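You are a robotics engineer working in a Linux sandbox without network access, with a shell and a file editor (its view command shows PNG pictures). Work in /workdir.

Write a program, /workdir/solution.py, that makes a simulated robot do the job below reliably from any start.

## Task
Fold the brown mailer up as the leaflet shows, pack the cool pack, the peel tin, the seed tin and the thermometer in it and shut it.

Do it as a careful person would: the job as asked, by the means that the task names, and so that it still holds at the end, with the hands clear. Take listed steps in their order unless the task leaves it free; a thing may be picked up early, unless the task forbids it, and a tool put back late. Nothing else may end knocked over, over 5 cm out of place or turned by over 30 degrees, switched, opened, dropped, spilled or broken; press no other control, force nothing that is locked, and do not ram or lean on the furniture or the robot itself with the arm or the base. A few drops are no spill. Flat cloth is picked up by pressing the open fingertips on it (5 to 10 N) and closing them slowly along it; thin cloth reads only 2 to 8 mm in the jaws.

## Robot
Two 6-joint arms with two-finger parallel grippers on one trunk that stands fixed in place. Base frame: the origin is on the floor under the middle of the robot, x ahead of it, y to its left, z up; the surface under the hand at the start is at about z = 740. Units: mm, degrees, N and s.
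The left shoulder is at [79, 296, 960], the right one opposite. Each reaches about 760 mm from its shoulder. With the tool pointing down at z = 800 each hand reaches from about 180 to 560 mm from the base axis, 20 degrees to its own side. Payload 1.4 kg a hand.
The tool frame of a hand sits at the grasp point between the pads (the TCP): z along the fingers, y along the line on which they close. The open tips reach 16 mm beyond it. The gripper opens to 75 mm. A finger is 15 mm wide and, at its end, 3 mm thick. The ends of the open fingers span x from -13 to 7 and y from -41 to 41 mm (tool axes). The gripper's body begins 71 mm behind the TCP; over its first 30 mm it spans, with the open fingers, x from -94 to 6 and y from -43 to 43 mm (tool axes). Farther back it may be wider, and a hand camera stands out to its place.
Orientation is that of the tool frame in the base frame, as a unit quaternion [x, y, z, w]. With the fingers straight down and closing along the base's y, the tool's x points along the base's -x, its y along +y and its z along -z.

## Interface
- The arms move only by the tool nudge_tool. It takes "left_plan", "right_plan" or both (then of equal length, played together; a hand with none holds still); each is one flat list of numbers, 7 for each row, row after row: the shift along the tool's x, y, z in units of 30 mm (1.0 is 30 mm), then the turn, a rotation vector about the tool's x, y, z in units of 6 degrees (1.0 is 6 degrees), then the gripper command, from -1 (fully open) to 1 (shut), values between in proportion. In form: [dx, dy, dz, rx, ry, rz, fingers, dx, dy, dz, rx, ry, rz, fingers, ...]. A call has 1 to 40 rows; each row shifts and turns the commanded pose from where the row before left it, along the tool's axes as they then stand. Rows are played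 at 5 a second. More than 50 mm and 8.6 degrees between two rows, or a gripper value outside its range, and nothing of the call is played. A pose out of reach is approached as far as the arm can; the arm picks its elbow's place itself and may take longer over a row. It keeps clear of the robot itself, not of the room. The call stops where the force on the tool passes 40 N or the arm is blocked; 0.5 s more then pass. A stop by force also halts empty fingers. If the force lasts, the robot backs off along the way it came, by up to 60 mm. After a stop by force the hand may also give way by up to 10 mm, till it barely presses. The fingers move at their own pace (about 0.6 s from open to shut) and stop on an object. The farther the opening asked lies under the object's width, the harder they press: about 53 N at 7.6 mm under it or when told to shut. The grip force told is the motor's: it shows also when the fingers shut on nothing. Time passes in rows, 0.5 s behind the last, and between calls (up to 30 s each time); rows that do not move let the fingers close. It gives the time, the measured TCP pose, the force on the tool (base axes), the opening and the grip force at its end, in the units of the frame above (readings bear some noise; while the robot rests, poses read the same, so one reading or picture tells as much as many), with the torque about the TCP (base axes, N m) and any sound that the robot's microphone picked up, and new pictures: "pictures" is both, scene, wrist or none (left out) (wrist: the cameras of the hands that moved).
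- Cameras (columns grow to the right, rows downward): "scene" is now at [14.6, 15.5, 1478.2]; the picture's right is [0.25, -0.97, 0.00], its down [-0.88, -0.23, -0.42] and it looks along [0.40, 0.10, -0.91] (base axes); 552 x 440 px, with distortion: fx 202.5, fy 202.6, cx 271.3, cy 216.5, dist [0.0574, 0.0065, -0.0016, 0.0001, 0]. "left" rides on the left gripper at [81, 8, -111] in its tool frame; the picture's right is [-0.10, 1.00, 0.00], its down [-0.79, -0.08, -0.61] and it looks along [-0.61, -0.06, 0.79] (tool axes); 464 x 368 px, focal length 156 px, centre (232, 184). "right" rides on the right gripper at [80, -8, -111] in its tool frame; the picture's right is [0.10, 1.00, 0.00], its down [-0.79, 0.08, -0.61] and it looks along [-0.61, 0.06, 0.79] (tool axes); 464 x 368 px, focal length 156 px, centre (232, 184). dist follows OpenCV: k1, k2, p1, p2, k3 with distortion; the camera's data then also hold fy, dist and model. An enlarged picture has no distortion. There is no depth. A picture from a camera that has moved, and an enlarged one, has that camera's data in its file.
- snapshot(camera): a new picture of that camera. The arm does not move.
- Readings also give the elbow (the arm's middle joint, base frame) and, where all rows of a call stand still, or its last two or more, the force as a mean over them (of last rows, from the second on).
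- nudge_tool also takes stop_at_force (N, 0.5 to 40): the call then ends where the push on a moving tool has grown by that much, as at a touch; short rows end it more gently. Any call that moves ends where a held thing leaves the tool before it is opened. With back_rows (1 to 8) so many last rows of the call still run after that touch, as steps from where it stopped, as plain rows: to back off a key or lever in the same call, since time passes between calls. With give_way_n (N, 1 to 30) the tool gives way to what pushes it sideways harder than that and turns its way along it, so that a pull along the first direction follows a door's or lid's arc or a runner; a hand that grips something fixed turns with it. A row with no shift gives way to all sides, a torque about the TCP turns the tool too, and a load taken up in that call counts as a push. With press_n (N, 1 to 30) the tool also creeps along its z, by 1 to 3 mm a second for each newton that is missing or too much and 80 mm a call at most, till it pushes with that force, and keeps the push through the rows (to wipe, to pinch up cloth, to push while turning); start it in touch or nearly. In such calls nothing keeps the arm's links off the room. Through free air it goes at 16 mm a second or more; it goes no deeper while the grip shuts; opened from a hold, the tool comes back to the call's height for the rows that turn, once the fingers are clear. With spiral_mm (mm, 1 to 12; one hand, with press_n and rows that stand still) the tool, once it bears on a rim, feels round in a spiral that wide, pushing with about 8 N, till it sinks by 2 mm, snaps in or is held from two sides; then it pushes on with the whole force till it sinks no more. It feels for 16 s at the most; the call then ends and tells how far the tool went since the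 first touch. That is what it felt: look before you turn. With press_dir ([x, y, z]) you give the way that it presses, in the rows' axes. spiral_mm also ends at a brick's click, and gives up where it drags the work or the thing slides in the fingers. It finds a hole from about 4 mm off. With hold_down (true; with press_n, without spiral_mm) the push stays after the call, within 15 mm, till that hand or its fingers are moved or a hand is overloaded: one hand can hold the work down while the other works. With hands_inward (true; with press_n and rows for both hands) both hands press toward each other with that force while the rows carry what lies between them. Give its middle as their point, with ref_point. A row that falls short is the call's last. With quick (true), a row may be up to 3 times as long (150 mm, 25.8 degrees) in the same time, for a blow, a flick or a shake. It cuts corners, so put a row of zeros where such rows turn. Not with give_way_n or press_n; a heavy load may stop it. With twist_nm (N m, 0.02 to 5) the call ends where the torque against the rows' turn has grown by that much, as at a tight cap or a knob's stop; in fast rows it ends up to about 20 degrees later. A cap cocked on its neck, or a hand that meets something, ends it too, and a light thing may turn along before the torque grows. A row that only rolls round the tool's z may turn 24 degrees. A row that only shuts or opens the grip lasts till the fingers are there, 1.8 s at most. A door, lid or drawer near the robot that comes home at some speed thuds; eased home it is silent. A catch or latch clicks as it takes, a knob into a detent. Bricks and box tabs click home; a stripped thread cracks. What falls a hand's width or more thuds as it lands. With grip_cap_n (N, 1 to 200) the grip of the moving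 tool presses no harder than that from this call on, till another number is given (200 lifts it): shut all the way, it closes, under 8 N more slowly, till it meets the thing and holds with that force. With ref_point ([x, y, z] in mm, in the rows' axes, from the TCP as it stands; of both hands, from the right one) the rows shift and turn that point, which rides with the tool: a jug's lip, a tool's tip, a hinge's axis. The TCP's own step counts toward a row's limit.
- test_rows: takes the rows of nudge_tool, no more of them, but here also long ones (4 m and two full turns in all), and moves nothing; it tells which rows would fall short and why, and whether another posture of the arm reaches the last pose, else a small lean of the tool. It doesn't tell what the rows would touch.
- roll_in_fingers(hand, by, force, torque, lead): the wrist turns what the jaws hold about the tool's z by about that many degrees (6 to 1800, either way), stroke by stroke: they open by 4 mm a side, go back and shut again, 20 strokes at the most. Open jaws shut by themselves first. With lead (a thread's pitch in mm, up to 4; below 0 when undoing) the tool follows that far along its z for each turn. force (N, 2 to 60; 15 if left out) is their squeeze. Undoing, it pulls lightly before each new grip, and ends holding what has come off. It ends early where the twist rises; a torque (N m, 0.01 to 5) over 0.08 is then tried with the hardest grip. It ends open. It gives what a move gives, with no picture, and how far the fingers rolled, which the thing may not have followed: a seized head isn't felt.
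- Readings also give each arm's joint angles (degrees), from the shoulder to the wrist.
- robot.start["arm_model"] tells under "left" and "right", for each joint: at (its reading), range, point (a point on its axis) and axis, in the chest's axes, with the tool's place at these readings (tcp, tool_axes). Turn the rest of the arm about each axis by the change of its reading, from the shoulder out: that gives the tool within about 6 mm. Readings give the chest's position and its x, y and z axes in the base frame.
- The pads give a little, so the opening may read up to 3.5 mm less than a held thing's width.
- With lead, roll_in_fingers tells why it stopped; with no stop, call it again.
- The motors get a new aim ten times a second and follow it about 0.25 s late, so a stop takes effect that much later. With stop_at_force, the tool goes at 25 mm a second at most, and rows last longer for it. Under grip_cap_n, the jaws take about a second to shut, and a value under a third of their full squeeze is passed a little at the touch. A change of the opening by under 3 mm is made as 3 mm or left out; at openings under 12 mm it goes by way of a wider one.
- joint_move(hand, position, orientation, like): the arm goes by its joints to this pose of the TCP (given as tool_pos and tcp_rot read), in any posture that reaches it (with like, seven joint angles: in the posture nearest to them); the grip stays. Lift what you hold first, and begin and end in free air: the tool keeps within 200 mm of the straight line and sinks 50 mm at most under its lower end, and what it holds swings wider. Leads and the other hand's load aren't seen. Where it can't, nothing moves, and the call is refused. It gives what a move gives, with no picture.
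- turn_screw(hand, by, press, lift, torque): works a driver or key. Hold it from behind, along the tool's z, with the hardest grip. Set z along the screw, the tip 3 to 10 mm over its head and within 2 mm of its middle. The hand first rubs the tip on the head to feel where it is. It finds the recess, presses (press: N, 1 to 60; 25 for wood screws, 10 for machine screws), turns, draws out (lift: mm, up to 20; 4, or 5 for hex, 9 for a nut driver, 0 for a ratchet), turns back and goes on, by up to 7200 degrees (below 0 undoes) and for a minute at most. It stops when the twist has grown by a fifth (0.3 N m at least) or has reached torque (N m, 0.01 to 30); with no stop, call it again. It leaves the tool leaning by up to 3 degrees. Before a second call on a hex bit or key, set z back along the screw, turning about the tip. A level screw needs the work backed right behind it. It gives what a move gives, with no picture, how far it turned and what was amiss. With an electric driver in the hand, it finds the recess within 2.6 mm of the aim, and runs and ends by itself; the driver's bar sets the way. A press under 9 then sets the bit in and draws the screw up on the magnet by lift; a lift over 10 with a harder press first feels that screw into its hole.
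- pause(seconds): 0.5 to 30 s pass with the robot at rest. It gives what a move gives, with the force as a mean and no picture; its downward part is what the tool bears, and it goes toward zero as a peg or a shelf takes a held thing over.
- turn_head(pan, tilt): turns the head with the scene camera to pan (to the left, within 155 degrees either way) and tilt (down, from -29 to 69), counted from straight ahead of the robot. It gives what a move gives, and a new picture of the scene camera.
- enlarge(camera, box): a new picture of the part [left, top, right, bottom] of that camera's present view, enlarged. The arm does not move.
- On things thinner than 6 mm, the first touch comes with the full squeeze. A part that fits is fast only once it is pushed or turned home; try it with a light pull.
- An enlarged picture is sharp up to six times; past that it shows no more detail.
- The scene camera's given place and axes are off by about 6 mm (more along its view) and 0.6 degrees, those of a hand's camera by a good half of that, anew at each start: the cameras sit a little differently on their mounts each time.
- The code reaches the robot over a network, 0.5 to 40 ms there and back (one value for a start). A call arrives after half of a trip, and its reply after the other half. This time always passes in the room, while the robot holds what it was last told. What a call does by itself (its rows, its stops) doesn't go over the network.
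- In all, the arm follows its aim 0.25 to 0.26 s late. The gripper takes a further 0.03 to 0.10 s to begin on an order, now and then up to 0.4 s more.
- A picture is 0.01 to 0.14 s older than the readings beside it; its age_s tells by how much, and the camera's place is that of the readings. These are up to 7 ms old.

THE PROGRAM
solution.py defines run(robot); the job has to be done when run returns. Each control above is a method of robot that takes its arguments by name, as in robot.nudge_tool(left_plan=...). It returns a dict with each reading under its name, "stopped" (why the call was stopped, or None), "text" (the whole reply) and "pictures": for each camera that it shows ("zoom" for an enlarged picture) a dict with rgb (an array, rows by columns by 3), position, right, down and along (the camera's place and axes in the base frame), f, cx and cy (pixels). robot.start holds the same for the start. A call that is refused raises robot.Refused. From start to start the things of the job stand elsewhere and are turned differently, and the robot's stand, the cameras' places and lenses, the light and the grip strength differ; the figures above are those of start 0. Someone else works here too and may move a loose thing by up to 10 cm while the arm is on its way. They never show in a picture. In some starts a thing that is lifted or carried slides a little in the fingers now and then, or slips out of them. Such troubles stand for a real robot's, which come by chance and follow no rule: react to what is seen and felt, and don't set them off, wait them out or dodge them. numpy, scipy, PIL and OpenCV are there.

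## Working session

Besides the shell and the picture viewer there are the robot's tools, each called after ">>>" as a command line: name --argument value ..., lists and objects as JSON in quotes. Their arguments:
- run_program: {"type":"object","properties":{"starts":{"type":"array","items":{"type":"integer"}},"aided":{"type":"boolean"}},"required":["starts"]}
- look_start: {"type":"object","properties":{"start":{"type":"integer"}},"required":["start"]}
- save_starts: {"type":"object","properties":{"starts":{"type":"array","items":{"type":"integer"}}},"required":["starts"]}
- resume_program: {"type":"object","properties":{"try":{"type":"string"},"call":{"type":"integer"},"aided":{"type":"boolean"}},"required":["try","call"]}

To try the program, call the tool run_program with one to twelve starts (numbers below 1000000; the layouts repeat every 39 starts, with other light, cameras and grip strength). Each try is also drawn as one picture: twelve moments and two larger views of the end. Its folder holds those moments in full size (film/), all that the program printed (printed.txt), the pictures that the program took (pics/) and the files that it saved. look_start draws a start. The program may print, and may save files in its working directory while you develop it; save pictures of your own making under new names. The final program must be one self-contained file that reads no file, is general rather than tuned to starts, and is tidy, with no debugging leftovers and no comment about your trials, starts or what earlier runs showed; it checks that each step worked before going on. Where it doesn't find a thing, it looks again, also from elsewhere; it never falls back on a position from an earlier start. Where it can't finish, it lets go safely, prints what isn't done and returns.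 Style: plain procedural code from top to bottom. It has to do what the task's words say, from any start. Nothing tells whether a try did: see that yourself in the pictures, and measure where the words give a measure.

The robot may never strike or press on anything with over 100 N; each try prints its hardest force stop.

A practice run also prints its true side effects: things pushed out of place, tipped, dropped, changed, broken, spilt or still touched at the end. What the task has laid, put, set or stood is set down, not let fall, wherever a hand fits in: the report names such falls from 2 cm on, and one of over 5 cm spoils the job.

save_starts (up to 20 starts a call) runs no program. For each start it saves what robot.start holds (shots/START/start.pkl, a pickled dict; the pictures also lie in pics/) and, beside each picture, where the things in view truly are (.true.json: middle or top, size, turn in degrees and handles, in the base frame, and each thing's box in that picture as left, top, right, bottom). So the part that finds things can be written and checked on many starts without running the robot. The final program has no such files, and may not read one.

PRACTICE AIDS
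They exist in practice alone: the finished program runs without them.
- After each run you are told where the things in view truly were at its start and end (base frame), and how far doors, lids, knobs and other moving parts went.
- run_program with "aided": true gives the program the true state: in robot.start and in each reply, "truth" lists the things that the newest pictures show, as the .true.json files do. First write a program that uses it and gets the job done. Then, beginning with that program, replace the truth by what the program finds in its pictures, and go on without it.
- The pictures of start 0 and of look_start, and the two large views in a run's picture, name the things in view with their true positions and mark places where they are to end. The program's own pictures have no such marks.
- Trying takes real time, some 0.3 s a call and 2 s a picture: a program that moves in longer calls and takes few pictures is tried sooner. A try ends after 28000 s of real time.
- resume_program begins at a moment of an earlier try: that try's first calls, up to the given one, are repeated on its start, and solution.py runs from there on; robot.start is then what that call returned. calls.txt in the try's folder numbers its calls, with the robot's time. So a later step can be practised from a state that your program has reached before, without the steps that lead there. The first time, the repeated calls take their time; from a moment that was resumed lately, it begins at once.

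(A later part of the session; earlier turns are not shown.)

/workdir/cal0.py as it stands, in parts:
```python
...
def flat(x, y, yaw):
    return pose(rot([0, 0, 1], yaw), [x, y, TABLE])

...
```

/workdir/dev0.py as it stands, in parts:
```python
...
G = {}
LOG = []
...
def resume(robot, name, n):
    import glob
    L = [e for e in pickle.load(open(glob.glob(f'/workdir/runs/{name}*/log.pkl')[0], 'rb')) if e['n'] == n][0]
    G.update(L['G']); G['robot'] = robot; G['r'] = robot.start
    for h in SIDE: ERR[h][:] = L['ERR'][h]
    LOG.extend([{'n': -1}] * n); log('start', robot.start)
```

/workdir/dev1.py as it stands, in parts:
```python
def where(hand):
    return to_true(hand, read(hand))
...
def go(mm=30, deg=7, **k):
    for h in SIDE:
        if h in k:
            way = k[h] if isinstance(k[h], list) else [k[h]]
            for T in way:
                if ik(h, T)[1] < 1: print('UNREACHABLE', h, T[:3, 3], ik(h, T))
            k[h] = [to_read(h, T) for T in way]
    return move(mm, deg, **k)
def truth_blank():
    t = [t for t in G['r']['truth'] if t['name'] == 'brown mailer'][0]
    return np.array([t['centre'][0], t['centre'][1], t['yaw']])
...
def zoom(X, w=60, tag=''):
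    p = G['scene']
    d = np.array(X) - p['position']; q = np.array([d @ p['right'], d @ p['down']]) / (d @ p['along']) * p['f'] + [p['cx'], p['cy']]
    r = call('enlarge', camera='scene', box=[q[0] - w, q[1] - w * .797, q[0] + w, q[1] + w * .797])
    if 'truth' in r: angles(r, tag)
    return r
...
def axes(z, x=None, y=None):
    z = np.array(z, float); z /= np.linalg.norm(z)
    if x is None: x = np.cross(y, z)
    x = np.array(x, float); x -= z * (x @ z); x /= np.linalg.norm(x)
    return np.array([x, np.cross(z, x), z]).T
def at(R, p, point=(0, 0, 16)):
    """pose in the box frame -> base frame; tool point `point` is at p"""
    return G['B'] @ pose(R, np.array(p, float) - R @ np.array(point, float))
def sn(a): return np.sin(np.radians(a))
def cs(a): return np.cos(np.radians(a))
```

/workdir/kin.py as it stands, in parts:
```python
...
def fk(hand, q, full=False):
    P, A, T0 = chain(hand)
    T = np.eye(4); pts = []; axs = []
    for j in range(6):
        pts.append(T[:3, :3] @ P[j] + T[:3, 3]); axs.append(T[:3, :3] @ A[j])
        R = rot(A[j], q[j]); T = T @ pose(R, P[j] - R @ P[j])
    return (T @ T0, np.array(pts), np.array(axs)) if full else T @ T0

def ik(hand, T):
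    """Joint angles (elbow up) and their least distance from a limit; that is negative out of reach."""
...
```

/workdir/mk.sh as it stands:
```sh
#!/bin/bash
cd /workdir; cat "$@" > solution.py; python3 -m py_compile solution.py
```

>>> resume_program --try "012_start24" --call 21 --aided true

```text
start 24: the program ran to its end; ended at 64 s after 14 calls; force stops 1, the hardest at 46 N; side effects: post box is still touched; picture: runs/015_start24/film.png
truly, at the start (base frame, mm): brown mailer middle [415.0, -8.0, 741.0], turned -72.0 degrees; cool pack middle [483.0, 480.0, 749.0], turned -146.0 degrees; brown mailer inside top [419.0, -6.0, 743.0], turned -72.0 degrees; peel tin middle [507.0, 230.0, 749.0], turned -20.0 degrees; seed tin middle [605.0, -152.0, 749.0], turned -138.0 degrees; thermometer middle [508.0, -346.0, 748.0], turned -20.0 degrees; brown mailer right front ear middle [372.0, -143.0, 741.0], turned to -0.0 degrees (shut 90.0, open 0.0); brown mailer left inner wall middle [357.0, 170.0, 741.0], turned to 0.0 degrees (shut 90.0, open 0.0); brown mailer right inner wall middle [474.0, -185.0, 741.0], turned to 0.0 degrees (shut 90.0, open 0.0); brown mailer right wall top middle [464.0, -155.0, 741.0], turned to 0.0 degrees (shut 90.0, open 0.0); brown mailer left wall top middle [367.0, 139.0, 741.0], turned to 0.0 degrees (shut 90.0, open 0.0); brown mailer right outer wall middle [454.0, -124.0, 741.0], turned to -0.0 degrees (shut 90.0, open 0.0)
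truly, at the end (base frame, mm): brown mailer middle [422.0, -8.0, 741.0], turned -70.0 degrees; brown mailer inside top [426.0, -6.0, 743.0], turned -70.0 degrees; peel tin middle [507.0, 230.0, 749.0], turned -20.0 degrees; seed tin middle [605.0, -152.0, 749.0], turned -138.0 degrees; thermometer middle [508.0, -346.0, 748.0], turned -20.0 degrees; brown mailer front wall middle [342.0, -37.0, 742.0], turned to 0.6 degrees (shut 90.0, open 0.0); brown mailer left outer wall middle [381.0, 107.0, 742.0], turned to 0.8 degrees (shut 90.0, open 0.0); brown mailer right front ear middle [382.0, -144.0, 742.0], turned to 0.5 degrees (shut 90.0, open 0.0); brown mailer left back ear middle [463.0, 129.0, 742.0], turned to 0.2 degrees (shut 90.0, open 0.0); brown mailer left wall top middle [370.0, 138.0, 742.0], turned to 0.0 degrees (shut 90.0, open 0.0); brown mailer back wall middle [503.0, 21.0, 742.0], turned to 0.1 degrees (shut 90.0, open 0.0); brown mailer right outer wall middle [464.0, -123.0, 742.0], turned to 0.4 degrees (shut 90.0, open 0.0); brown mailer left front ear middle [304.0, 72.0, 742.0], turned to 0.3 degrees (shut 90.0, open 0.0); brown mailer left inner wall middle [359.0, 168.0, 743.0], turned to -0.0 degrees (shut 90.0, open 0.0); brown mailer right wall top middle [475.0, -153.0, 742.0], turned to -0.1 degrees (shut 90.0, open 0.0); brown mailer right inner wall middle [486.0, -183.0, 742.0], turned to -0.1 degrees (shut 90.0, open 0.0)
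truly, parts that move: brown mailer right front ear turns from 90 (shut) to 0 (open) degrees: -0 at the start, -0 to 0.5 on the way, 0.5 at the end; brown mailer left inner wall turns from 90 (shut) to 0 (open) degrees: 0 at the start, 0 to 0 on the way, -0 at the end; brown mailer right inner wall turns from 90 (shut) to 0 (open) degrees: 0 at the start, -0.1 to 0 on the way, -0.1 at the end; brown mailer right wall top turns from 90 (shut) to 0 (open) degrees: 0 at the start, -0.1 to 0 on the way, -0.1 at the end; brown mailer left wall top turns from 90 (shut) to 0 (open) degrees: 0 at the start, 0 to 0 on the way, 0 at the end; brown mailer right outer wall turns from 90 (shut) to 0 (open) degrees: -0 at the start, -0 to 0.4 on the way, 0.4 at the end; brown mailer left outer wall turns from 90 (shut) to 0 (open) degrees: 0 at the start, 0 to 0.8 on the way, 0.8 at the end; brown mailer left back ear turns from 90 (shut) to 0 (open) degrees: 0 at the start, 0 to 0.2 on the way, 0.2 at the end
22 above A [ 57.5 -46.5  30.8] B [  56.6 -121.3   28.3] w 74.9 0.1 [ 1.4 -4.4  1.1]
23 down A [ 57.1 -45.5   2.6] B [  56.8 -120.3    0. ] w 74.9 0.1 [-0.8 -4.2 13.7]
24 pinch A [ 57.8 -47.9   2.3] B [  57.4 -115.4    0.2] w 67.6 10.7 [-0.7 -6.9 13.8]
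 25  box [416.0, -10.0, 741.0] -72.0 0 {'fw': 0.6}
26 tilt A [ 57.6 -47.    2.3] B [  57.1 -114.1    7.4] w 67.3 8.9 [-0.1 -7.  12.1]
 27  box [416.0, -10.0, 741.0] -72.0 0 {'fw': 8.2}
28 tilt A [ 57.8 -49.3   2.3] B [  56.5 -111.    15.9] w 63.2 0.0 [ 0.  -7.1  9.2]
 29  box [416.0, -10.0, 741.0] -72.0 0 {}
30 tilt A [ 58.3 -49.9   3.1] B [  56.6 -108.1   27.8] w 63.2 0.0 [ 1.8 -5.8  5.7]
 31  box [416.0, -10.0, 741.0] -72.0 0 {}
UNREACHABLE right [373.2 -82.5 767.5] (array([ 36.7,  73.1,  45.6,  92. ,  80.1, -73.8]), np.float64(-3.970193686262519))
32 tilt A [ 56.7 -45.    2.1] B [ 53.2 -95.8  31. ] w 58.5 0.1 [  7.9 -27.4  13.8]
 33  box [418.0, -10.0, 741.0] -71.0 0 {}
UNREACHABLE right [368.7 -83.9 770.4] (array([ 36.9,  71.1,  48.9,  90.6,  80. , -73.6]), np.float64(-2.5748542990319407))
STOPPED stopped in row 2 (right hand): the force on the tool passed its limit at 46 N (the readings are from after the stop); the commanded pose is now the measured one
   NOTE 34 stops so far: 1, the hardest at 46 N
   NOTE 34 stopped in row 2 (right hand): the force on the tool passed its limit at 46 N (the readings are from after the stop); the commanded pose is now the measured one
34 open A [ 55.4 -36.2   4.4] B [ 48.5 -96.4  37.1] w 68.9 0.1 [ 1.2 -5.3  0.9]
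 35  box [422.0, -8.0, 741.0] -70.0 0 {'fw': 0.6, 'low': 0.8}
```

```bash
cd /workdir; cat >> dev1.py <<'E'
STIFF = np.array([200, 330, 250, 27, 30, 10.]) * np.pi / 180
def pushing(hand, T, F, point=(0, 0, 16)):
    """aim that makes the tool at pose T exert force F (box axes) at the tool point"""
    q = ik(hand, T)[0]; _, P, A = fk(hand, q, True); c = (T @ [*point, 1])[:3]
    tau = (np.cross((c - P) / 1e3, G['B'][:3, :3] @ np.array(F, float)) * A).sum(1)
    return fk(hand, q + tau / STIFF)
def pt(hand, point=(0, 0, 16)):
    return (np.linalg.inv(G['B']) @ where(hand) @ [*point, 1])[:3]
def pp(tag, hand, point=(0, 0, 16)):
    print(len(LOG) - 1, tag, hand[0], pt(hand, point), 'F', G['B'][:3, :3].T @ G['r'][hand + '_contact_force'], 'w', G['r'][hand + '_grip_width'])
def retruth():
    t = truth_blank(); G['B'] = flat(*(t + G['dB']))
E
cat > e5.py <<'E'
def run(robot):
    resume(robot,'012',21);B=G['B'];G['dB']=np.array([0,-2.5,0])
    RL=axes([sn(15),-sn(25),-cs(30)],x=[-1,0,0])
    go(left=[at(axes([sn(30),0,-cs(30)],x=[0,-1,0]),[-55,20,20]),at(RL,[-10,30,30])])
    go(left=at(RL,[22,35,12]));go(left=pushing('left',at(RL,[22,35,3.5]),[0,0,-18]),mm=5);pp('hold','left')
    for lean,S in ((0,6),(12,6),(25,6),(12,12)):
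        zoom(B[:3,3],50);retruth()
        RR=axes([0,sn(lean),-cs(lean)],x=[1,0,0]);pad=(0,37.5,16);zc=3*sn(lean)+.3
        P=lambda v,z,F:pushing('right',at(RR,[22,v,z],pad),F,pad)
        go(right=P(-119,25,[0,0,0]),grip=-1);pp('above','right',pad)
        go(right=P(-117,zc,[0,0,-3.5]),mm=6);pp('down','right',pad)
        go(right=P(-114.5,zc,[0,S+3,-2.5]),mm=4);pp('edge','right',pad)
        arc=lambda a:P(-56.5-58*cs(a),zc+58*sn(a),[0,S*cs(a)+2*sn(a),-S*sn(a)+2*cs(a)])
        go(right=[arc(a) for a in range(0,21,5)],mm=8);pp('20','right',pad);r=zoom(B[:3,3],50,f'lean {lean} S {S}')
        if max(abs(t.get('now',0)) for t in r['truth'])>5:
            go(right=[arc(a) for a in range(25,51,5)],mm=8);pp('50','right',pad);r=zoom(B[:3,3],50)
            if max(abs(t.get('now',0)) for t in r['truth'])>5: break
    else: return
    P=lambda v,z:at(RR,[22,v,z],pad)
    go(right=P(-135,40));zoom(B[:3,3],50,'released')
E
./mk.sh kin.py dev0.py vis0.py cal0.py dev1.py e5.py
```

```text
(no output)
```

>>> resume_program --try "012_start24" --call 21 --aided true

```text
start 24: the program ran to its end; ended at 85 s after 27 calls; force stops 0; side effects: post box is still touched; picture: runs/016_start24/film.png
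truly, at the start (base frame, mm): brown mailer middle [415.0, -8.0, 741.0], turned -72.0 degrees; cool pack middle [483.0, 480.0, 749.0], turned -146.0 degrees; brown mailer inside top [419.0, -6.0, 743.0], turned -72.0 degrees; peel tin middle [507.0, 230.0, 749.0], turned -20.0 degrees; seed tin middle [605.0, -152.0, 749.0], turned -138.0 degrees; thermometer middle [508.0, -346.0, 748.0], turned -20.0 degrees; brown mailer right front ear middle [372.0, -143.0, 741.0], turned to -0.0 degrees (shut 90.0, open 0.0); brown mailer left inner wall middle [357.0, 170.0, 741.0], turned to 0.0 degrees (shut 90.0, open 0.0); brown mailer right inner wall middle [474.0, -185.0, 741.0], turned to 0.0 degrees (shut 90.0, open 0.0); brown mailer right wall top middle [464.0, -155.0, 741.0], turned to 0.0 degrees (shut 90.0, open 0.0); brown mailer left wall top middle [367.0, 139.0, 741.0], turned to 0.0 degrees (shut 90.0, open 0.0); brown mailer right outer wall middle [454.0, -124.0, 741.0], turned to -0.0 degrees (shut 90.0, open 0.0)
truly, at the end (base frame, mm): brown mailer middle [428.0, -3.0, 741.0], turned -66.0 degrees; cool pack middle [483.0, 480.0, 749.0], turned -146.0 degrees; brown mailer inside top [431.0, -1.0, 743.0], turned -66.0 degrees; peel tin middle [507.0, 230.0, 749.0], turned -20.0 degrees; seed tin middle [605.0, -152.0, 749.0], turned -138.0 degrees; thermometer middle [508.0, -346.0, 748.0], turned -20.0 degrees; brown mailer front wall middle [350.0, -37.0, 741.0], turned to 0.0 degrees (shut 90.0, open 0.0); brown mailer back wall middle [506.0, 32.0, 742.0], turned to 0.0 degrees (shut 90.0, open 0.0); brown mailer left outer wall middle [378.0, 109.0, 742.0], turned to 0.0 degrees (shut 90.0, open 0.0); brown mailer left back ear middle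 [458.0, 136.0, 742.0], turned to 0.0 degrees (shut 90.0, open 0.0); brown mailer right front ear middle [397.0, -142.0, 742.0], turned to 0.0 degrees (shut 90.0, open 0.0); brown mailer left wall top middle [365.0, 139.0, 742.0], turned to -0.0 degrees (shut 90.0, open 0.0); brown mailer left front ear middle [304.0, 68.0, 742.0], turned to 0.0 degrees (shut 90.0, open 0.0); brown mailer right outer wall middle [477.0, -115.0, 741.0], turned to 0.0 degrees (shut 90.0, open 0.0); brown mailer left inner wall middle [352.0, 168.0, 742.0], turned to -0.0 degrees (shut 90.0, open 0.0); brown mailer lid middle [583.0, 66.0, 742.0], turned to -0.0 degrees (shut 90.0, open 0.0)
truly, parts that move: brown mailer right front ear turns from 90 (shut) to 0 (open) degrees: -0 at the start, -0 to -0 on the way, 0 at the end; brown mailer left inner wall turns from 90 (shut) to 0 (open) degrees: 0 at the start, 0 to 0 on the way, -0 at the end; brown mailer right inner wall turns from 90 (shut) to 0 (open) degrees: 0 at the start, 0 to 0 on the way, 0 at the end; brown mailer right wall top turns from 90 (shut) to 0 (open) degrees: 0 at the start, 0 to 0 on the way, 0 at the end; brown mailer left wall top turns from 90 (shut) to 0 (open) degrees: 0 at the start, 0 to 0 on the way, -0 at the end; brown mailer right outer wall turns from 90 (shut) to 0 (open) degrees: -0 at the start, -0 to -0 on the way, 0 at the end; brown mailer left outer wall turns from 90 (shut) to 0 (open) degrees: 0 at the start, 0 to 0 on the way, 0 at the end; brown mailer left back ear turns from 90 (shut) to 0 (open) degrees: 0 at the start, 0 to 0 on the way, 0 at the end
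UNREACHABLE left [445.7  13.4 783.9] (array([ 29.9,  84.2,  13.8,  88.1,  60.8, -40.4]), np.float64(-0.9145402595930818))
UNREACHABLE left [460.3 -15.5 765.9] (array([ 31.7,  86.4,  13.8,  85. ,  60.6, -38.3]), np.float64(-13.140072362097328))
   NOTE 23 left hand out of reach, approached as far as the arm can: row 1 (row 1: joint 4 at its end (1 is at the shoulder); short by 18.0 mm and 0.0 degrees)
UNREACHABLE left [438.1   6.  737.4] (array([ 31.7,  88.8,  14.7,  82.9,  62.9, -39. ]), np.float64(0.008197399259586291))
24 hold l [-33.3  12.7   5.3] F [7.  6.5 2.9] w 0.0
 25  box [415.0, -9.0, 741.0] -72.0 0 {}
26 above r [  22.3 -121.5   26. ] F [ 2.8 -5.3  2.7] w 74.9
27 down r [  22.1 -119.3    3.4] F [ 1.3 -6.  11.4] w 74.9
28 edge r [  20.9 -102.9    3.6] F [ 2.7 -4.7  5. ] w 74.9
29 20 r [ 16.4 -92.5  16.5] F [-0.7  1.1 -3.7] w 74.9
 30 lean 0 S 6 box [416.0, -9.0, 741.0] -71.0 0 {}
 31  box [416.0, -9.0, 741.0] -71.0 0 {}
32 above r [  23.4 -127.6   22. ] F [-2.2  4.  -1.9] w 74.9
33 down r [  20.9 -121.5    1.6] F [ 0.8 -0.8  8.2] w 74.9
34 edge r [  22.1 -111.3    2.6] F [ 2.7 -7.7  0.7] w 74.9
35 20 r [ 16.8 -94.1  21.3] F [-1.2  0.5 -3.4] w 74.9
 36 lean 12 S 6 box [419.0, -6.0, 741.0] -70.0 0 {}
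 37  box [419.0, -6.0, 741.0] -70.0 0 {}
38 above r [  24.2 -127.5   20.7] F [-1.8  3.2 -2.6] w 74.9
39 down r [  24.2 -123.4    2.5] F [ 0.7 -6.3 15.5] w 74.9
40 edge r [  22.1 -112.6    4. ] F [ 4.4 -9.3  3.7] w 74.9
41 20 r [ 15.2 -94.3  24.6] F [-1.3  0.9 -4. ] w 74.9
 42 lean 25 S 6 box [422.0, -5.0, 741.0] -69.0 0 {}
 43  box [422.0, -5.0, 741.0] -69.0 0 {}
44 above r [  19.3 -112.5   25.4] F [ 1.7 -3.7  1.3] w 74.9
45 down r [  23.9 -121.2    1.5] F [ 2.3 -4.7  9.6] w 74.9
46 edge r [ 12.6 -73.3  10.3] F [ 1.7 -3.7  0.8] w 74.9
47 20 r [ 14.3 -74.6  24.6] F [-2.2  1.8 -4.1] w 74.9
 48 lean 12 S 12 box [428.0, -3.0, 741.0] -66.0 0 {}
```

```bash
cd /workdir && ls -la && cat kin.py dev0.py
```

```text
total 112
drwxr-xr-x  8 agent agent  4096 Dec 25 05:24 .
drwxr-xr-x 22 root  root   4096 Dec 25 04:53 ..
drwxr-xr-x  2 agent agent  4096 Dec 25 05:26 __pycache__
-rw-r--r--  1 agent agent  3101 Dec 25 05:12 cal0.py
-rw-r--r--  1 agent agent  4157 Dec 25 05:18 dev0.py
-rw-r--r--  1 agent agent  4211 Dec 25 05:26 dev1.py
-rw-r--r--  1 agent agent   896 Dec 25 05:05 e1.py
-rw-r--r--  1 agent agent  1001 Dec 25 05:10 e2.py
-rw-r--r--  1 agent agent   576 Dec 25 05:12 e3.py
-rw-r--r--  1 agent agent  1244 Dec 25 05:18 e4.py
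-rw-r--r--  1 agent agent  1305 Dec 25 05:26 e5.py
-rw-r--r--  1 agent agent  2240 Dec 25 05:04 kin.py
-rwxr-xr-x  1 agent agent    83 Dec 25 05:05 mk.sh
-rw-r--r--  1 agent agent   695 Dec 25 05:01 mont.py
drwxr-xr-x  2 agent agent  4096 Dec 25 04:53 pics
drwxr-xr-x 16 agent agent  4096 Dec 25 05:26 runs
drwxr-xr-x 41 agent agent  4096 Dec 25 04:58 shots
-rw-r--r--  1 agent agent 18542 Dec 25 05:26 solution.py
drwxr-xr-x  3 agent agent  4096 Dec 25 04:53 start0
drwxr-xr-x  2 agent agent  4096 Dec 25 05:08 tmp
-rw-r--r--  1 agent agent  3528 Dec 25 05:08 vis0.py
import numpy as np
from scipy.spatial.transform import Rotation as Rot

SIDE = {'left': 1.0, 'right': -1.0}
LIMITS = np.array([[-148, 173], [-88, 118], [2, 175], [-88, 88], [2, 178], [-118, 118]], float)

def rot(axis, deg):
    axis = np.asarray(axis, float)
    return Rot.from_rotvec(axis / np.linalg.norm(axis) * np.radians(deg)).as_matrix()

def pose(R, p):
    T = np.eye(4); T[:3, :3] = R; T[:3, 3] = p
    return T

def chain(hand):
    s = SIDE[hand]
    P = np.array([[60, 300 * s, 919], [80, 300 * s, 960], [80, 300 * s, 1224], [20, 300 * s, 1469], [-19.5, 300 * s, 1543], [20, 300 * s, 1543]], float)
    A = np.array([[0, 0, -s], [0, 1, 0], [0, 1, 0], [0, 1, 0], [-s, 0, 0], [0, 1, 0]], float)
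    return P, A, pose([[1, 0, 0], [0, 0, -s], [0, s, 0]], [64, 133.7 * s, 1543])

def fk(hand, q, full=False):
    P, A, T0 = chain(hand)
    T = np.eye(4); pts = []; axs = []
    for j in range(6):
        pts.append(T[:3, :3] @ P[j] + T[:3, 3]); axs.append(T[:3, :3] @ A[j])
        R = rot(A[j], q[j]); T = T @ pose(R, P[j] - R @ P[j])
    return (T @ T0, np.array(pts), np.array(axs)) if full else T @ T0

def ik(hand, T):
    """Joint angles (elbow up) and their least distance from a limit; that is negative out of reach."""
    s = SIDE[hand]
    x, z = T[:3, 0], T[:3, 2]
    W = T[:3, 3] - 166.3 * z - 44 * x - [60, 300 * s, 960]
    az = np.arctan2(W[1], W[0])
    e = np.array([np.cos(az), np.sin(az), 0]); n = np.array([-e[1], e[0], 0])
    pitch = np.arctan2(z @ e, z[2]) % (2 * np.pi)
    q5 = np.degrees(np.arccos(np.clip(-s * (z @ n), -1, 1)))
    r = W @ e - 20 - 74 * np.sin(pitch); h = W[2] - 74 * np.cos(pitch)
    d = np.hypot(r, h); a, b = 264.0, np.hypot(245, 60)
    c = (d * d - a * a - b * b) / (2 * a * b)
    bend = np.arccos(np.clip(c, -1, 1))
    q2 = np.arctan2(r, h) - np.arctan2(b * np.sin(bend), a + b * np.cos(bend))
    q3 = bend + np.arctan2(60, 245)
    a5 = e * np.cos(pitch) - np.array([0, 0, np.sin(pitch)])
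    q6 = np.degrees(np.arctan2(-s * (np.cross(a5, x) @ z), a5 @ x))
    q = np.array([-s * np.degrees(az), np.degrees(q2), np.degrees(q3), np.degrees(pitch - q2 - q3), q5, q6])
    margin = min((q - LIMITS[:, 0]).min(), (LIMITS[:, 1] - q).min(), (a + b - d) / 2)
    return q, margin
import pickle, time, cv2
np.set_printoptions(precision=1, suppress=True, linewidth=160)
G = {}
LOG = []
DOWN = np.diag([-1.0, 1.0, -1.0])

def read(hand, r=None):
    r = r or G['r']
    return pose(Rot.from_quat(r[hand + '_tcp_rot']).as_matrix(), r[hand + '_tool_pos'])

def log(kind, r, **k):
    d = {a: b for a, b in r.items() if a not in ('pictures', 'arm_model')}
    d['pics'] = {c: {a: b for a, b in p.items() if a != 'rgb'} for c, p in r.get('pictures', {}).items()}
    d['kind'] = kind; d['cmd'] = {h: G['cmd'][h].copy() for h in SIDE}; d.update(k); d['n'] = len(LOG); d['G'] = {a: b for a, b in G.items() if a not in ('robot', 'r')}; d['G'] = pickle.loads(pickle.dumps({a: ({x: y for x, y in b.items() if x != 'rgb'} if isinstance(b, dict) else b) for a, b in d['G'].items()})); d['ERR'] = {h: e.copy() for h, e in ERR.items()}
    for c, p in r.get('pictures', {}).items(): cv2.imwrite(f'L{len(LOG):03d}_{c}.png', p['rgb'][..., ::-1])
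    LOG.append(d); pickle.dump(LOG, open('log.pkl', 'wb'))

def init(robot):
    G['robot'] = robot; G['r'] = robot.start
    G['cmd'] = {h: read(h) for h in SIDE}; G['grip'] = {h: 1 - 2 * robot.start[h + '_grip_width'] / 75 for h in SIDE}
    for h in SIDE: G['grip'][h] = float(np.clip(G['grip'][h], -1, 1))
    log('start', robot.start)

def call(name, **k):
    r = getattr(G['robot'], name)(**k)
    if 'left_tool_pos' in r: G['r'] = r
    log(name, r, args=k)
    return r

def between(A, B, t):
    rv = Rot.from_matrix(A[:3, :3].T @ B[:3, :3]).as_rotvec()
    return pose(A[:3, :3] @ Rot.from_rotvec(rv * t).as_matrix(), A[:3, 3] + t * (B[:3, 3] - A[:3, 3]))

def gap(A, B):
    return np.linalg.norm(A[:3, 3] - B[:3, 3]), np.degrees(Rot.from_matrix(A[:3, :3].T @ B[:3, :3]).magnitude())

def dense(hand, way, mm=30, deg=7):
    A = G['cmd'][hand]; out = []
    for B in way:
        d, a = gap(A, B); n = max(1, int(np.ceil(max(d / mm, a / deg))))
        out += [between(A, B, (i + 1) / n) for i in range(n)]; A = B
    return out

def move(mm=30, deg=7, grip=None, settle=0, **k):
    ways = {h: k.pop(h) for h in SIDE if h in k}
    ways = {h: dense(h, w if isinstance(w, list) else [w], mm, deg) for h, w in ways.items()}
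    n = max(len(w) for w in ways.values()) + settle
    for h, w in ways.items():
        w += [w[-1]] * (n - len(w))
        if grip is not None: G['grip'][h] = grip[h] if isinstance(grip, dict) else grip
    pics = k.pop('pictures', None)
    for i in range(0, n, 40):
        plans = {}
        for h, w in ways.items():
            rows = []; A = G['cmd'][h]
            for B in w[i:i + 40]:
                D = np.linalg.inv(A) @ B; A = B
                rows += list(D[:3, 3] / 30) + list(np.degrees(Rot.from_matrix(D[:3, :3]).as_rotvec()) / 6) + [G['grip'][h]]
            plans[h + '_plan'] = [float(x) for x in rows]; G['cmd'][h] = A
        if pics and i + 40 >= n: plans['pictures'] = pics
        r = call('nudge_tool', **plans, **k)
        if r['stopped']:
            print('STOPPED', r['stopped'])
            for h in ways: G['cmd'][h] = read(h)
            break
    for l in r['text'].split('\n'):
        if not any(l.startswith(a) for a in ('time', 'left_', 'right_', 'chest', 'head', 'left joints', 'right joints')): print('   NOTE', len(LOG) - 1, l)
    return r

def show(tag, hand):
    r = G['r']; T = read(hand); C = G['cmd'][hand]
    print(f"{len(LOG)-1:3d} {tag:12s} {hand[0]} pos", T[:3, 3], 'err', T[:3, 3] - C[:3, 3], np.degrees(Rot.from_matrix(T[:3, :3] @ C[:3, :3].T).as_rotvec()), 'F', np.array(r[hand + '_contact_force']), 'w', r[hand + '_grip_width'])

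def tool(p, yaw=0, lean=0, toward=0):
    """Pointing down, turned by yaw, then fingers leant by `lean` degrees toward azimuth `toward`."""
    return pose(rot([np.sin(np.radians(toward)), -np.cos(np.radians(toward)), 0], lean) @ rot([0, 0, 1], yaw) @ DOWN, p)

def resume(robot, name, n):
    import glob
    L = [e for e in pickle.load(open(glob.glob(f'/workdir/runs/{name}*/log.pkl')[0], 'rb')) if e['n'] == n][0]
    G.update(L['G']); G['robot'] = robot; G['r'] = robot.start
    for h in SIDE: ERR[h][:] = L['ERR'][h]
    LOG.extend([{'n': -1}] * n); log('start', robot.start)
```

```bash
cd /workdir && cat vis0.py cal0.py dev1.py e5.py mk.sh
```

```text
import cv2
from scipy.ndimage import map_coordinates, gaussian_filter
THICK = 2.8
HALF = [(0, -104), (5.2, -105.4), (9.1, -109.2), (10.5, -114.5), (90, -114.5), (90, -112.3), (117, -110.5), (141.7, -96.3), (141.7, -63.3), (138, -60), (92, -60), (92, -57.7),
        (151.3, -57.7), (151.3, -54.5), (213.5, -51), (213.5, 51), (151.3, 54.5), (151.3, 57.7), (92, 57.7), (92, 60), (138, 60), (141.7, 63.3), (141.7, 96.3), (117, 110.5), (90, 112.3), (90, 114.4),
        (82.2, 114.4), (82.2, 117.5), (93, 120), (104, 126.5), (117, 141), (131, 163.5), (131, 200.5), (82.2, 217.5), (82.2, 224), (77.2, 224), (77.2, 254.5), (75.5, 263), (70.8, 270), (63.6, 274.8), (55.2, 276.5), (0, 276.5)]
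OUTLINE = np.array(HALF + [(-u, v) for u, v in HALF[-2:0:-1]], float)
def samples(poly, step=4.0, least=7):
    P = []; N = []
    for a, b in zip(poly, np.roll(poly, -1, 0)):
        L = np.linalg.norm(b - a)
        if L < least or (abs(a[1] - b[1]) < .1 and 57 < abs(a[1]) < 61): continue
        n = max(1, int(L / step)); t = (b - a) / L
        for i in range(n):
            P.append(a + (b - a) * (i + .5) / n); N.append([t[1], -t[0]])
    return np.array(P), np.array(N)
EP, EN = samples(OUTLINE)
def cam_pose(p):
    R = np.array([p['right'], p['down'], p['along']], float).T
    return pose(Rot.from_matrix(R).as_matrix(), p['position'])
def project(p, C, X):
    d = (X - C[:3, 3]) @ C[:3, :3]
    z = np.maximum(d[..., 2:], 1.0)
    return d[..., :2] / z * p['f'] + [p['cx'] - .5, p['cy'] - .5], d[..., 2]
def twist(x):
    return pose(Rot.from_rotvec(x[3:6]).as_matrix(), x[:3])
def fit_flat(p, C, k=None, ranges=(24, 16, 10, 6, 4, 3, 3)):
    """C: camera pose in the blank's frame (z=0 table)."""
    im = p['rgb'].astype(float)
    s = im.sum(2) + 1
    ratio = (im[..., 0] - im[..., 2]) / s
    if k is None: k = 1.22
    ch = gaussian_filter(im[..., 0] - k * im[..., 2], .6)
    X = np.c_[EP, np.full(len(EP), THICK)]; Xn = X + np.c_[EN, np.zeros(len(EP))] * .5
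    for rg in ranges:
        q, z = project(p, C, X); q2, _ = project(p, C, Xn + 0)
        Xt = X + np.c_[-EN[:, 1], EN[:, 0], np.zeros(len(EP))] * .5
        t = project(p, C, Xt)[0] - q; n = np.c_[t[:, 1], -t[:, 0]]; n /= np.linalg.norm(n, axis=1)[:, None] + 1e-9
        n *= np.sign(((q2 - q) * n).sum(1))[:, None]
        ok = (z > 20) & (q[:, 0] > 3) & (q[:, 1] > 3) & (q[:, 0] < im.shape[1] - 4) & (q[:, 1] < im.shape[0] - 4)
        d = np.arange(-rg - 3, rg + 3.01, .5)
        Q = q[:, None] + n[:, None] * d[None, :, None]
        c = map_coordinates(ch, [Q[..., 1], Q[..., 0]], order=1, mode='nearest')
        lum = map_coordinates(s, [Q[..., 1], Q[..., 0]], order=1, mode='nearest')
        g = c[:, 4:-8] - c[:, 8:-4]
        g = g * (lum[:, 12:] > .45 * lum[:, :-12])
        j = g[:, 1:-1].argmax(1) + 1; i = np.arange(len(j))
        a, b, e = g[i, j - 1], g[i, j], g[i, j + 1]
        off = d[6:-6][j] + .5 * np.clip(.5 * (a - e) / np.minimum(a - 2 * b + e, -1e-6), -1, 1)
        ok &= b > 14
        J = np.stack([((project(p, C @ twist(np.eye(6)[m] * h), X)[0] - q) * n).sum(1) / h for m, h in enumerate([.1] * 3 + [1e-3] * 3)], 1)
        x = np.zeros(6)
        for it in range(8):
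            r = off - J @ x; sc = max(.35, rg / 3 / (1 + it))
            w = ok / (1 + (r / sc) ** 2) ** 2
            H = J.T @ (J * w[:, None]) + np.diag([1e-2] * 3 + [200] * 3) * rg / 10
            x = np.linalg.solve(H, J.T @ (w * off))
        C = C @ twist(x)
    r = off - J @ x; good = ok & (abs(r) < 1)
    return C, good, r, np.linalg.inv(H)
from scipy.optimize import least_squares
TABLE = 740.0
MOUNT = {'left': pose(Rot.from_rotvec([-.496, -.5476, 1.6018]).as_matrix(), [80.45, 7.72, -111.41]),
         'right': pose(Rot.from_rotvec([-.5337, -.4833, 1.4155]).as_matrix(), [80.48, -7.76, -110.64])}
TIPS = np.array([[6, -39, 15.5], [6, 39, 15.5]])
SAG = np.array([0, .02, .13, .55, .7, 1.0])
SPREAD = np.array([1, 1, 1, 2, 2, 2, 3, 3, 3, .35, .35, .35, 1e-3, .04, .1, .3, .4, .5])
ERR = {h: np.zeros(18) for h in SIDE}

def weight_torques(hand, q):
    T, P, A = fk(hand, q, True)
    C = np.array([P[0], (P[1] + P[2]) / 2, (P[2] + P[3]) / 2, P[4], P[5], T[:3, 3] - 100 * T[:3, 2] - 35 * T[:3, 0]])
    m = np.array([0, 1.4, 1.0, .45, .4, .7]) * 9.8e-3
    return np.array([np.cross(m[j:] @ (C[j:] - P[j]), [0, 0, -1]) @ A[j] for j in range(6)])

def joint_error(hand, q, e=None, tau=None):
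    e = ERR[hand] if e is None else e
    return e[:6] + (SAG + e[12:18]) * (weight_torques(hand, q) if tau is None else tau)

def mount(hand, e=None):
    e = ERR[hand] if e is None else e
    return MOUNT[hand] @ twist(np.r_[e[6:9], np.radians(e[9:12])])

def to_true(hand, T):
    q = ik(hand, T)[0]
    return fk(hand, q + joint_error(hand, q))

def to_read(hand, T):
    q = ik(hand, T)[0]
    return fk(hand, q - joint_error(hand, q)) @ np.linalg.inv(fk(hand, q)) @ T

def flat(x, y, yaw):
    return pose(rot([0, 0, 1], yaw), [x, y, TABLE])

def find_tip(p, guess):
    im = cv2.GaussianBlur(p['rgb'].astype(np.float32).mean(2), (0, 0), .8)
    mag = p['f'] / 156.5; w = int(11 * mag)
    x0, y0 = np.round(guess).astype(int); xa, ya = max(x0 - w, 0), max(y0 - w, 0)
    sub = im[ya:y0 + w + 1, xa:x0 + w + 1]
    lo, hi = np.percentile(sub, 4), np.median(sub[:w // 2])
    if hi < lo + 25: return None
    lab = cv2.connectedComponents((sub < (lo + hi) / 2).astype('u1'))[1]
    ids = [i for i in np.unique(lab[-1]) if i]
    if not ids: return None
    ys, xs = np.nonzero(lab == max(ids, key=lambda i: (lab == i).sum()))
    if ys.min() == 0: return None
    return np.array([xa + xs[ys < ys.min() + 2 * mag].mean(), ya + ys.min() - .5])

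def solve_cal(views, tips, blank):
    """views: (hand, q, C, info); tips: (hand, p, px)."""
    taus = [weight_torques(v[0], v[1]) for v in views]
    def res(x):
        e = {'left': x[3:21] * SPREAD, 'right': x[21:39] * SPREAD}; B = flat(*(blank + x[:3] * [12, 12, 2])); out = [x]
        for (h, q, C, W), tau in zip(views, taus):
            E = np.linalg.inv(B @ C) @ fk(h, q + joint_error(h, q, e[h], tau)) @ mount(h, e[h])
            out.append(W @ np.r_[E[:3, 3], Rot.from_matrix(E[:3, :3]).as_rotvec()])
        for h, p, px in tips:
            out.append((project(p, mount(h, e[h]), TIPS)[0] - px).ravel() / (p['f'] / 156.5 * .35))
        return np.concatenate(out)
    s = least_squares(res, np.zeros(39), loss='soft_l1', f_scale=2.5)
    ERR['left'][:] = s.x[3:21] * SPREAD; ERR['right'][:] = s.x[21:39] * SPREAD
    return blank + s.x[:3] * [12, 12, 2], s

def view_weight(cov):
    return np.linalg.inv(np.linalg.cholesky(cov * .6 + np.diag([.5] * 3 + [np.radians(.08)] * 3) ** 2))
def where(hand):
    return to_true(hand, read(hand))
def tipped(p, *a):
    """tool pose whose fingertip end (tool point 0,0,16) is at p"""
    T = tool(p, *a); T[:3, 3] -= 16 * T[:3, 2]; return T
def tip_of(T):
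    return T[:3, 3] + 16 * T[:3, 2]
def go(mm=30, deg=7, **k):
    for h in SIDE:
        if h in k:
            way = k[h] if isinstance(k[h], list) else [k[h]]
            for T in way:
                if ik(h, T)[1] < 1: print('UNREACHABLE', h, T[:3, 3], ik(h, T))
            k[h] = [to_read(h, T) for T in way]
    return move(mm, deg, **k)
def truth_blank():
    t = [t for t in G['r']['truth'] if t['name'] == 'brown mailer'][0]
    return np.array([t['centre'][0], t['centre'][1], t['yaw']])
def angles(r, tag=''):
    t = [t for t in r['truth'] if t['name'] == 'brown mailer'][0]
    ab = lambda n: ''.join(w[0] for w in n.split()[2:])
    print(f'{len(LOG)-1:3d}', tag, 'box', t['centre'], t['yaw'], t['tilt'], {ab(t['name']): t['now'] for t in r['truth'] if 'now' in t and abs(t['now']) > .5})
def zoom(X, w=60, tag=''):
    p = G['scene']
    d = np.array(X) - p['position']; q = np.array([d @ p['right'], d @ p['down']]) / (d @ p['along']) * p['f'] + [p['cx'], p['cy']]
    r = call('enlarge', camera='scene', box=[q[0] - w, q[1] - w * .797, q[0] + w, q[1] + w * .797])
    if 'truth' in r: angles(r, tag)
    return r
def st(tag, hand, B=None):
    T = where(hand); C = to_true(hand, G['cmd'][hand]); Bi = np.linalg.inv(G['B'])
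    print(f"{len(LOG)-1:3d} {tag:10s} {hand[0]} tip", tip_of(Bi @ T), 'cmd', tip_of(Bi @ C), 'F', Bi[:3, :3] @ G['r'][hand + '_contact_force'], 'w', G['r'][hand + '_grip_width'])
def calibrate(blank):
    views = []; tips = []; B = flat(*blank)
    for h in SIDE:
        s = SIDE[h]; home = G['cmd'][h].copy(); zs = []
        for i, (dx, dy, hz, yaw, lean, tw) in enumerate([(0, 90, 850, -10, 10, -40), (20, 0, 820, -70, 25, -70), (-30, 30, 820, 30, 20, -20), (0, 70, 830, -110, 25, -100), (30, -10, 850, -30, 35, -50)]):
            T = tool([blank[0] + dx, blank[1] + s * dy, hz], s * yaw, lean, s * tw)
            r = go(**{h: T}, mm=45, deg=8, pictures='wrist', settle=1, grip=-1)
            p = r['pictures'][h]
            C, good, res, cov = fit_flat(p, np.linalg.inv(B) @ where(h) @ mount(h))
            print('view', h, good.sum(), res[good].std().round(2))
            views.append((h, ik(h, read(h))[0], C, view_weight(cov)))
            if i in (1, 2, 3):
                z = call('enlarge', camera=h, box=[168, 113, 296, 214.5])['pictures']['zoom']; zs.append(z['rgb'])
        z['rgb'] = np.max(zs, 0)
        px = [find_tip(z, g) for g in project(z, MOUNT[h], TIPS)[0]]
        print(px); tips.append((h, z, np.array(px)))
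        move(**{h: home}, mm=45, deg=8)
    b, s = solve_cal(views, tips, blank)
    pickle.dump((views, tips, blank), open('cal.pkl', 'wb'))
    print('blank', b, 'cost', s.cost); print(repr(ERR['left'].round(3).tolist()), repr(ERR['right'].round(3).tolist()))
    return b

def axes(z, x=None, y=None):
    z = np.array(z, float); z /= np.linalg.norm(z)
    if x is None: x = np.cross(y, z)
    x = np.array(x, float); x -= z * (x @ z); x /= np.linalg.norm(x)
    return np.array([x, np.cross(z, x), z]).T
def at(R, p, point=(0, 0, 16)):
    """pose in the box frame -> base frame; tool point `point` is at p"""
    return G['B'] @ pose(R, np.array(p, float) - R @ np.array(point, float))
def sn(a): return np.sin(np.radians(a))
def cs(a): return np.cos(np.radians(a))
STIFF = np.array([200, 330, 250, 27, 30, 10.]) * np.pi / 180
def pushing(hand, T, F, point=(0, 0, 16)):
    """aim that makes the tool at pose T exert force F (box axes) at the tool point"""
    q = ik(hand, T)[0]; _, P, A = fk(hand, q, True); c = (T @ [*point, 1])[:3]
    tau = (np.cross((c - P) / 1e3, G['B'][:3, :3] @ np.array(F, float)) * A).sum(1)
    return fk(hand, q + tau / STIFF)
def pt(hand, point=(0, 0, 16)):
    return (np.linalg.inv(G['B']) @ where(hand) @ [*point, 1])[:3]
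def pp(tag, hand, point=(0, 0, 16)):
    print(len(LOG) - 1, tag, hand[0], pt(hand, point), 'F', G['B'][:3, :3].T @ G['r'][hand + '_contact_force'], 'w', G['r'][hand + '_grip_width'])
def retruth():
    t = truth_blank(); G['B'] = flat(*(t + G['dB']))
def run(robot):
    resume(robot,'012',21);B=G['B'];G['dB']=np.array([0,-2.5,0])
    RL=axes([sn(15),-sn(25),-cs(30)],x=[-1,0,0])
    go(left=[at(axes([sn(30),0,-cs(30)],x=[0,-1,0]),[-55,20,20]),at(RL,[-10,30,30])])
    go(left=at(RL,[22,35,12]));go(left=pushing('left',at(RL,[22,35,3.5]),[0,0,-18]),mm=5);pp('hold','left')
    for lean,S in ((0,6),(12,6),(25,6),(12,12)):
        zoom(B[:3,3],50);retruth()
        RR=axes([0,sn(lean),-cs(lean)],x=[1,0,0]);pad=(0,37.5,16);zc=3*sn(lean)+.3
        P=lambda v,z,F:pushing('right',at(RR,[22,v,z],pad),F,pad)
        go(right=P(-119,25,[0,0,0]),grip=-1);pp('above','right',pad)
        go(right=P(-117,zc,[0,0,-3.5]),mm=6);pp('down','right',pad)
        go(right=P(-114.5,zc,[0,S+3,-2.5]),mm=4);pp('edge','right',pad)
        arc=lambda a:P(-56.5-58*cs(a),zc+58*sn(a),[0,S*cs(a)+2*sn(a),-S*sn(a)+2*cs(a)])
        go(right=[arc(a) for a in range(0,21,5)],mm=8);pp('20','right',pad);r=zoom(B[:3,3],50,f'lean {lean} S {S}')
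        if max(abs(t.get('now',0)) for t in r['truth'])>5:
            go(right=[arc(a) for a in range(25,51,5)],mm=8);pp('50','right',pad);r=zoom(B[:3,3],50)
            if max(abs(t.get('now',0)) for t in r['truth'])>5: break
    else: return
    P=lambda v,z:at(RR,[22,v,z],pad)
    go(right=P(-135,40));zoom(B[:3,3],50,'released')
#!/bin/bash
cd /workdir; cat "$@" > solution.py; python3 -m py_compile solution.py
```

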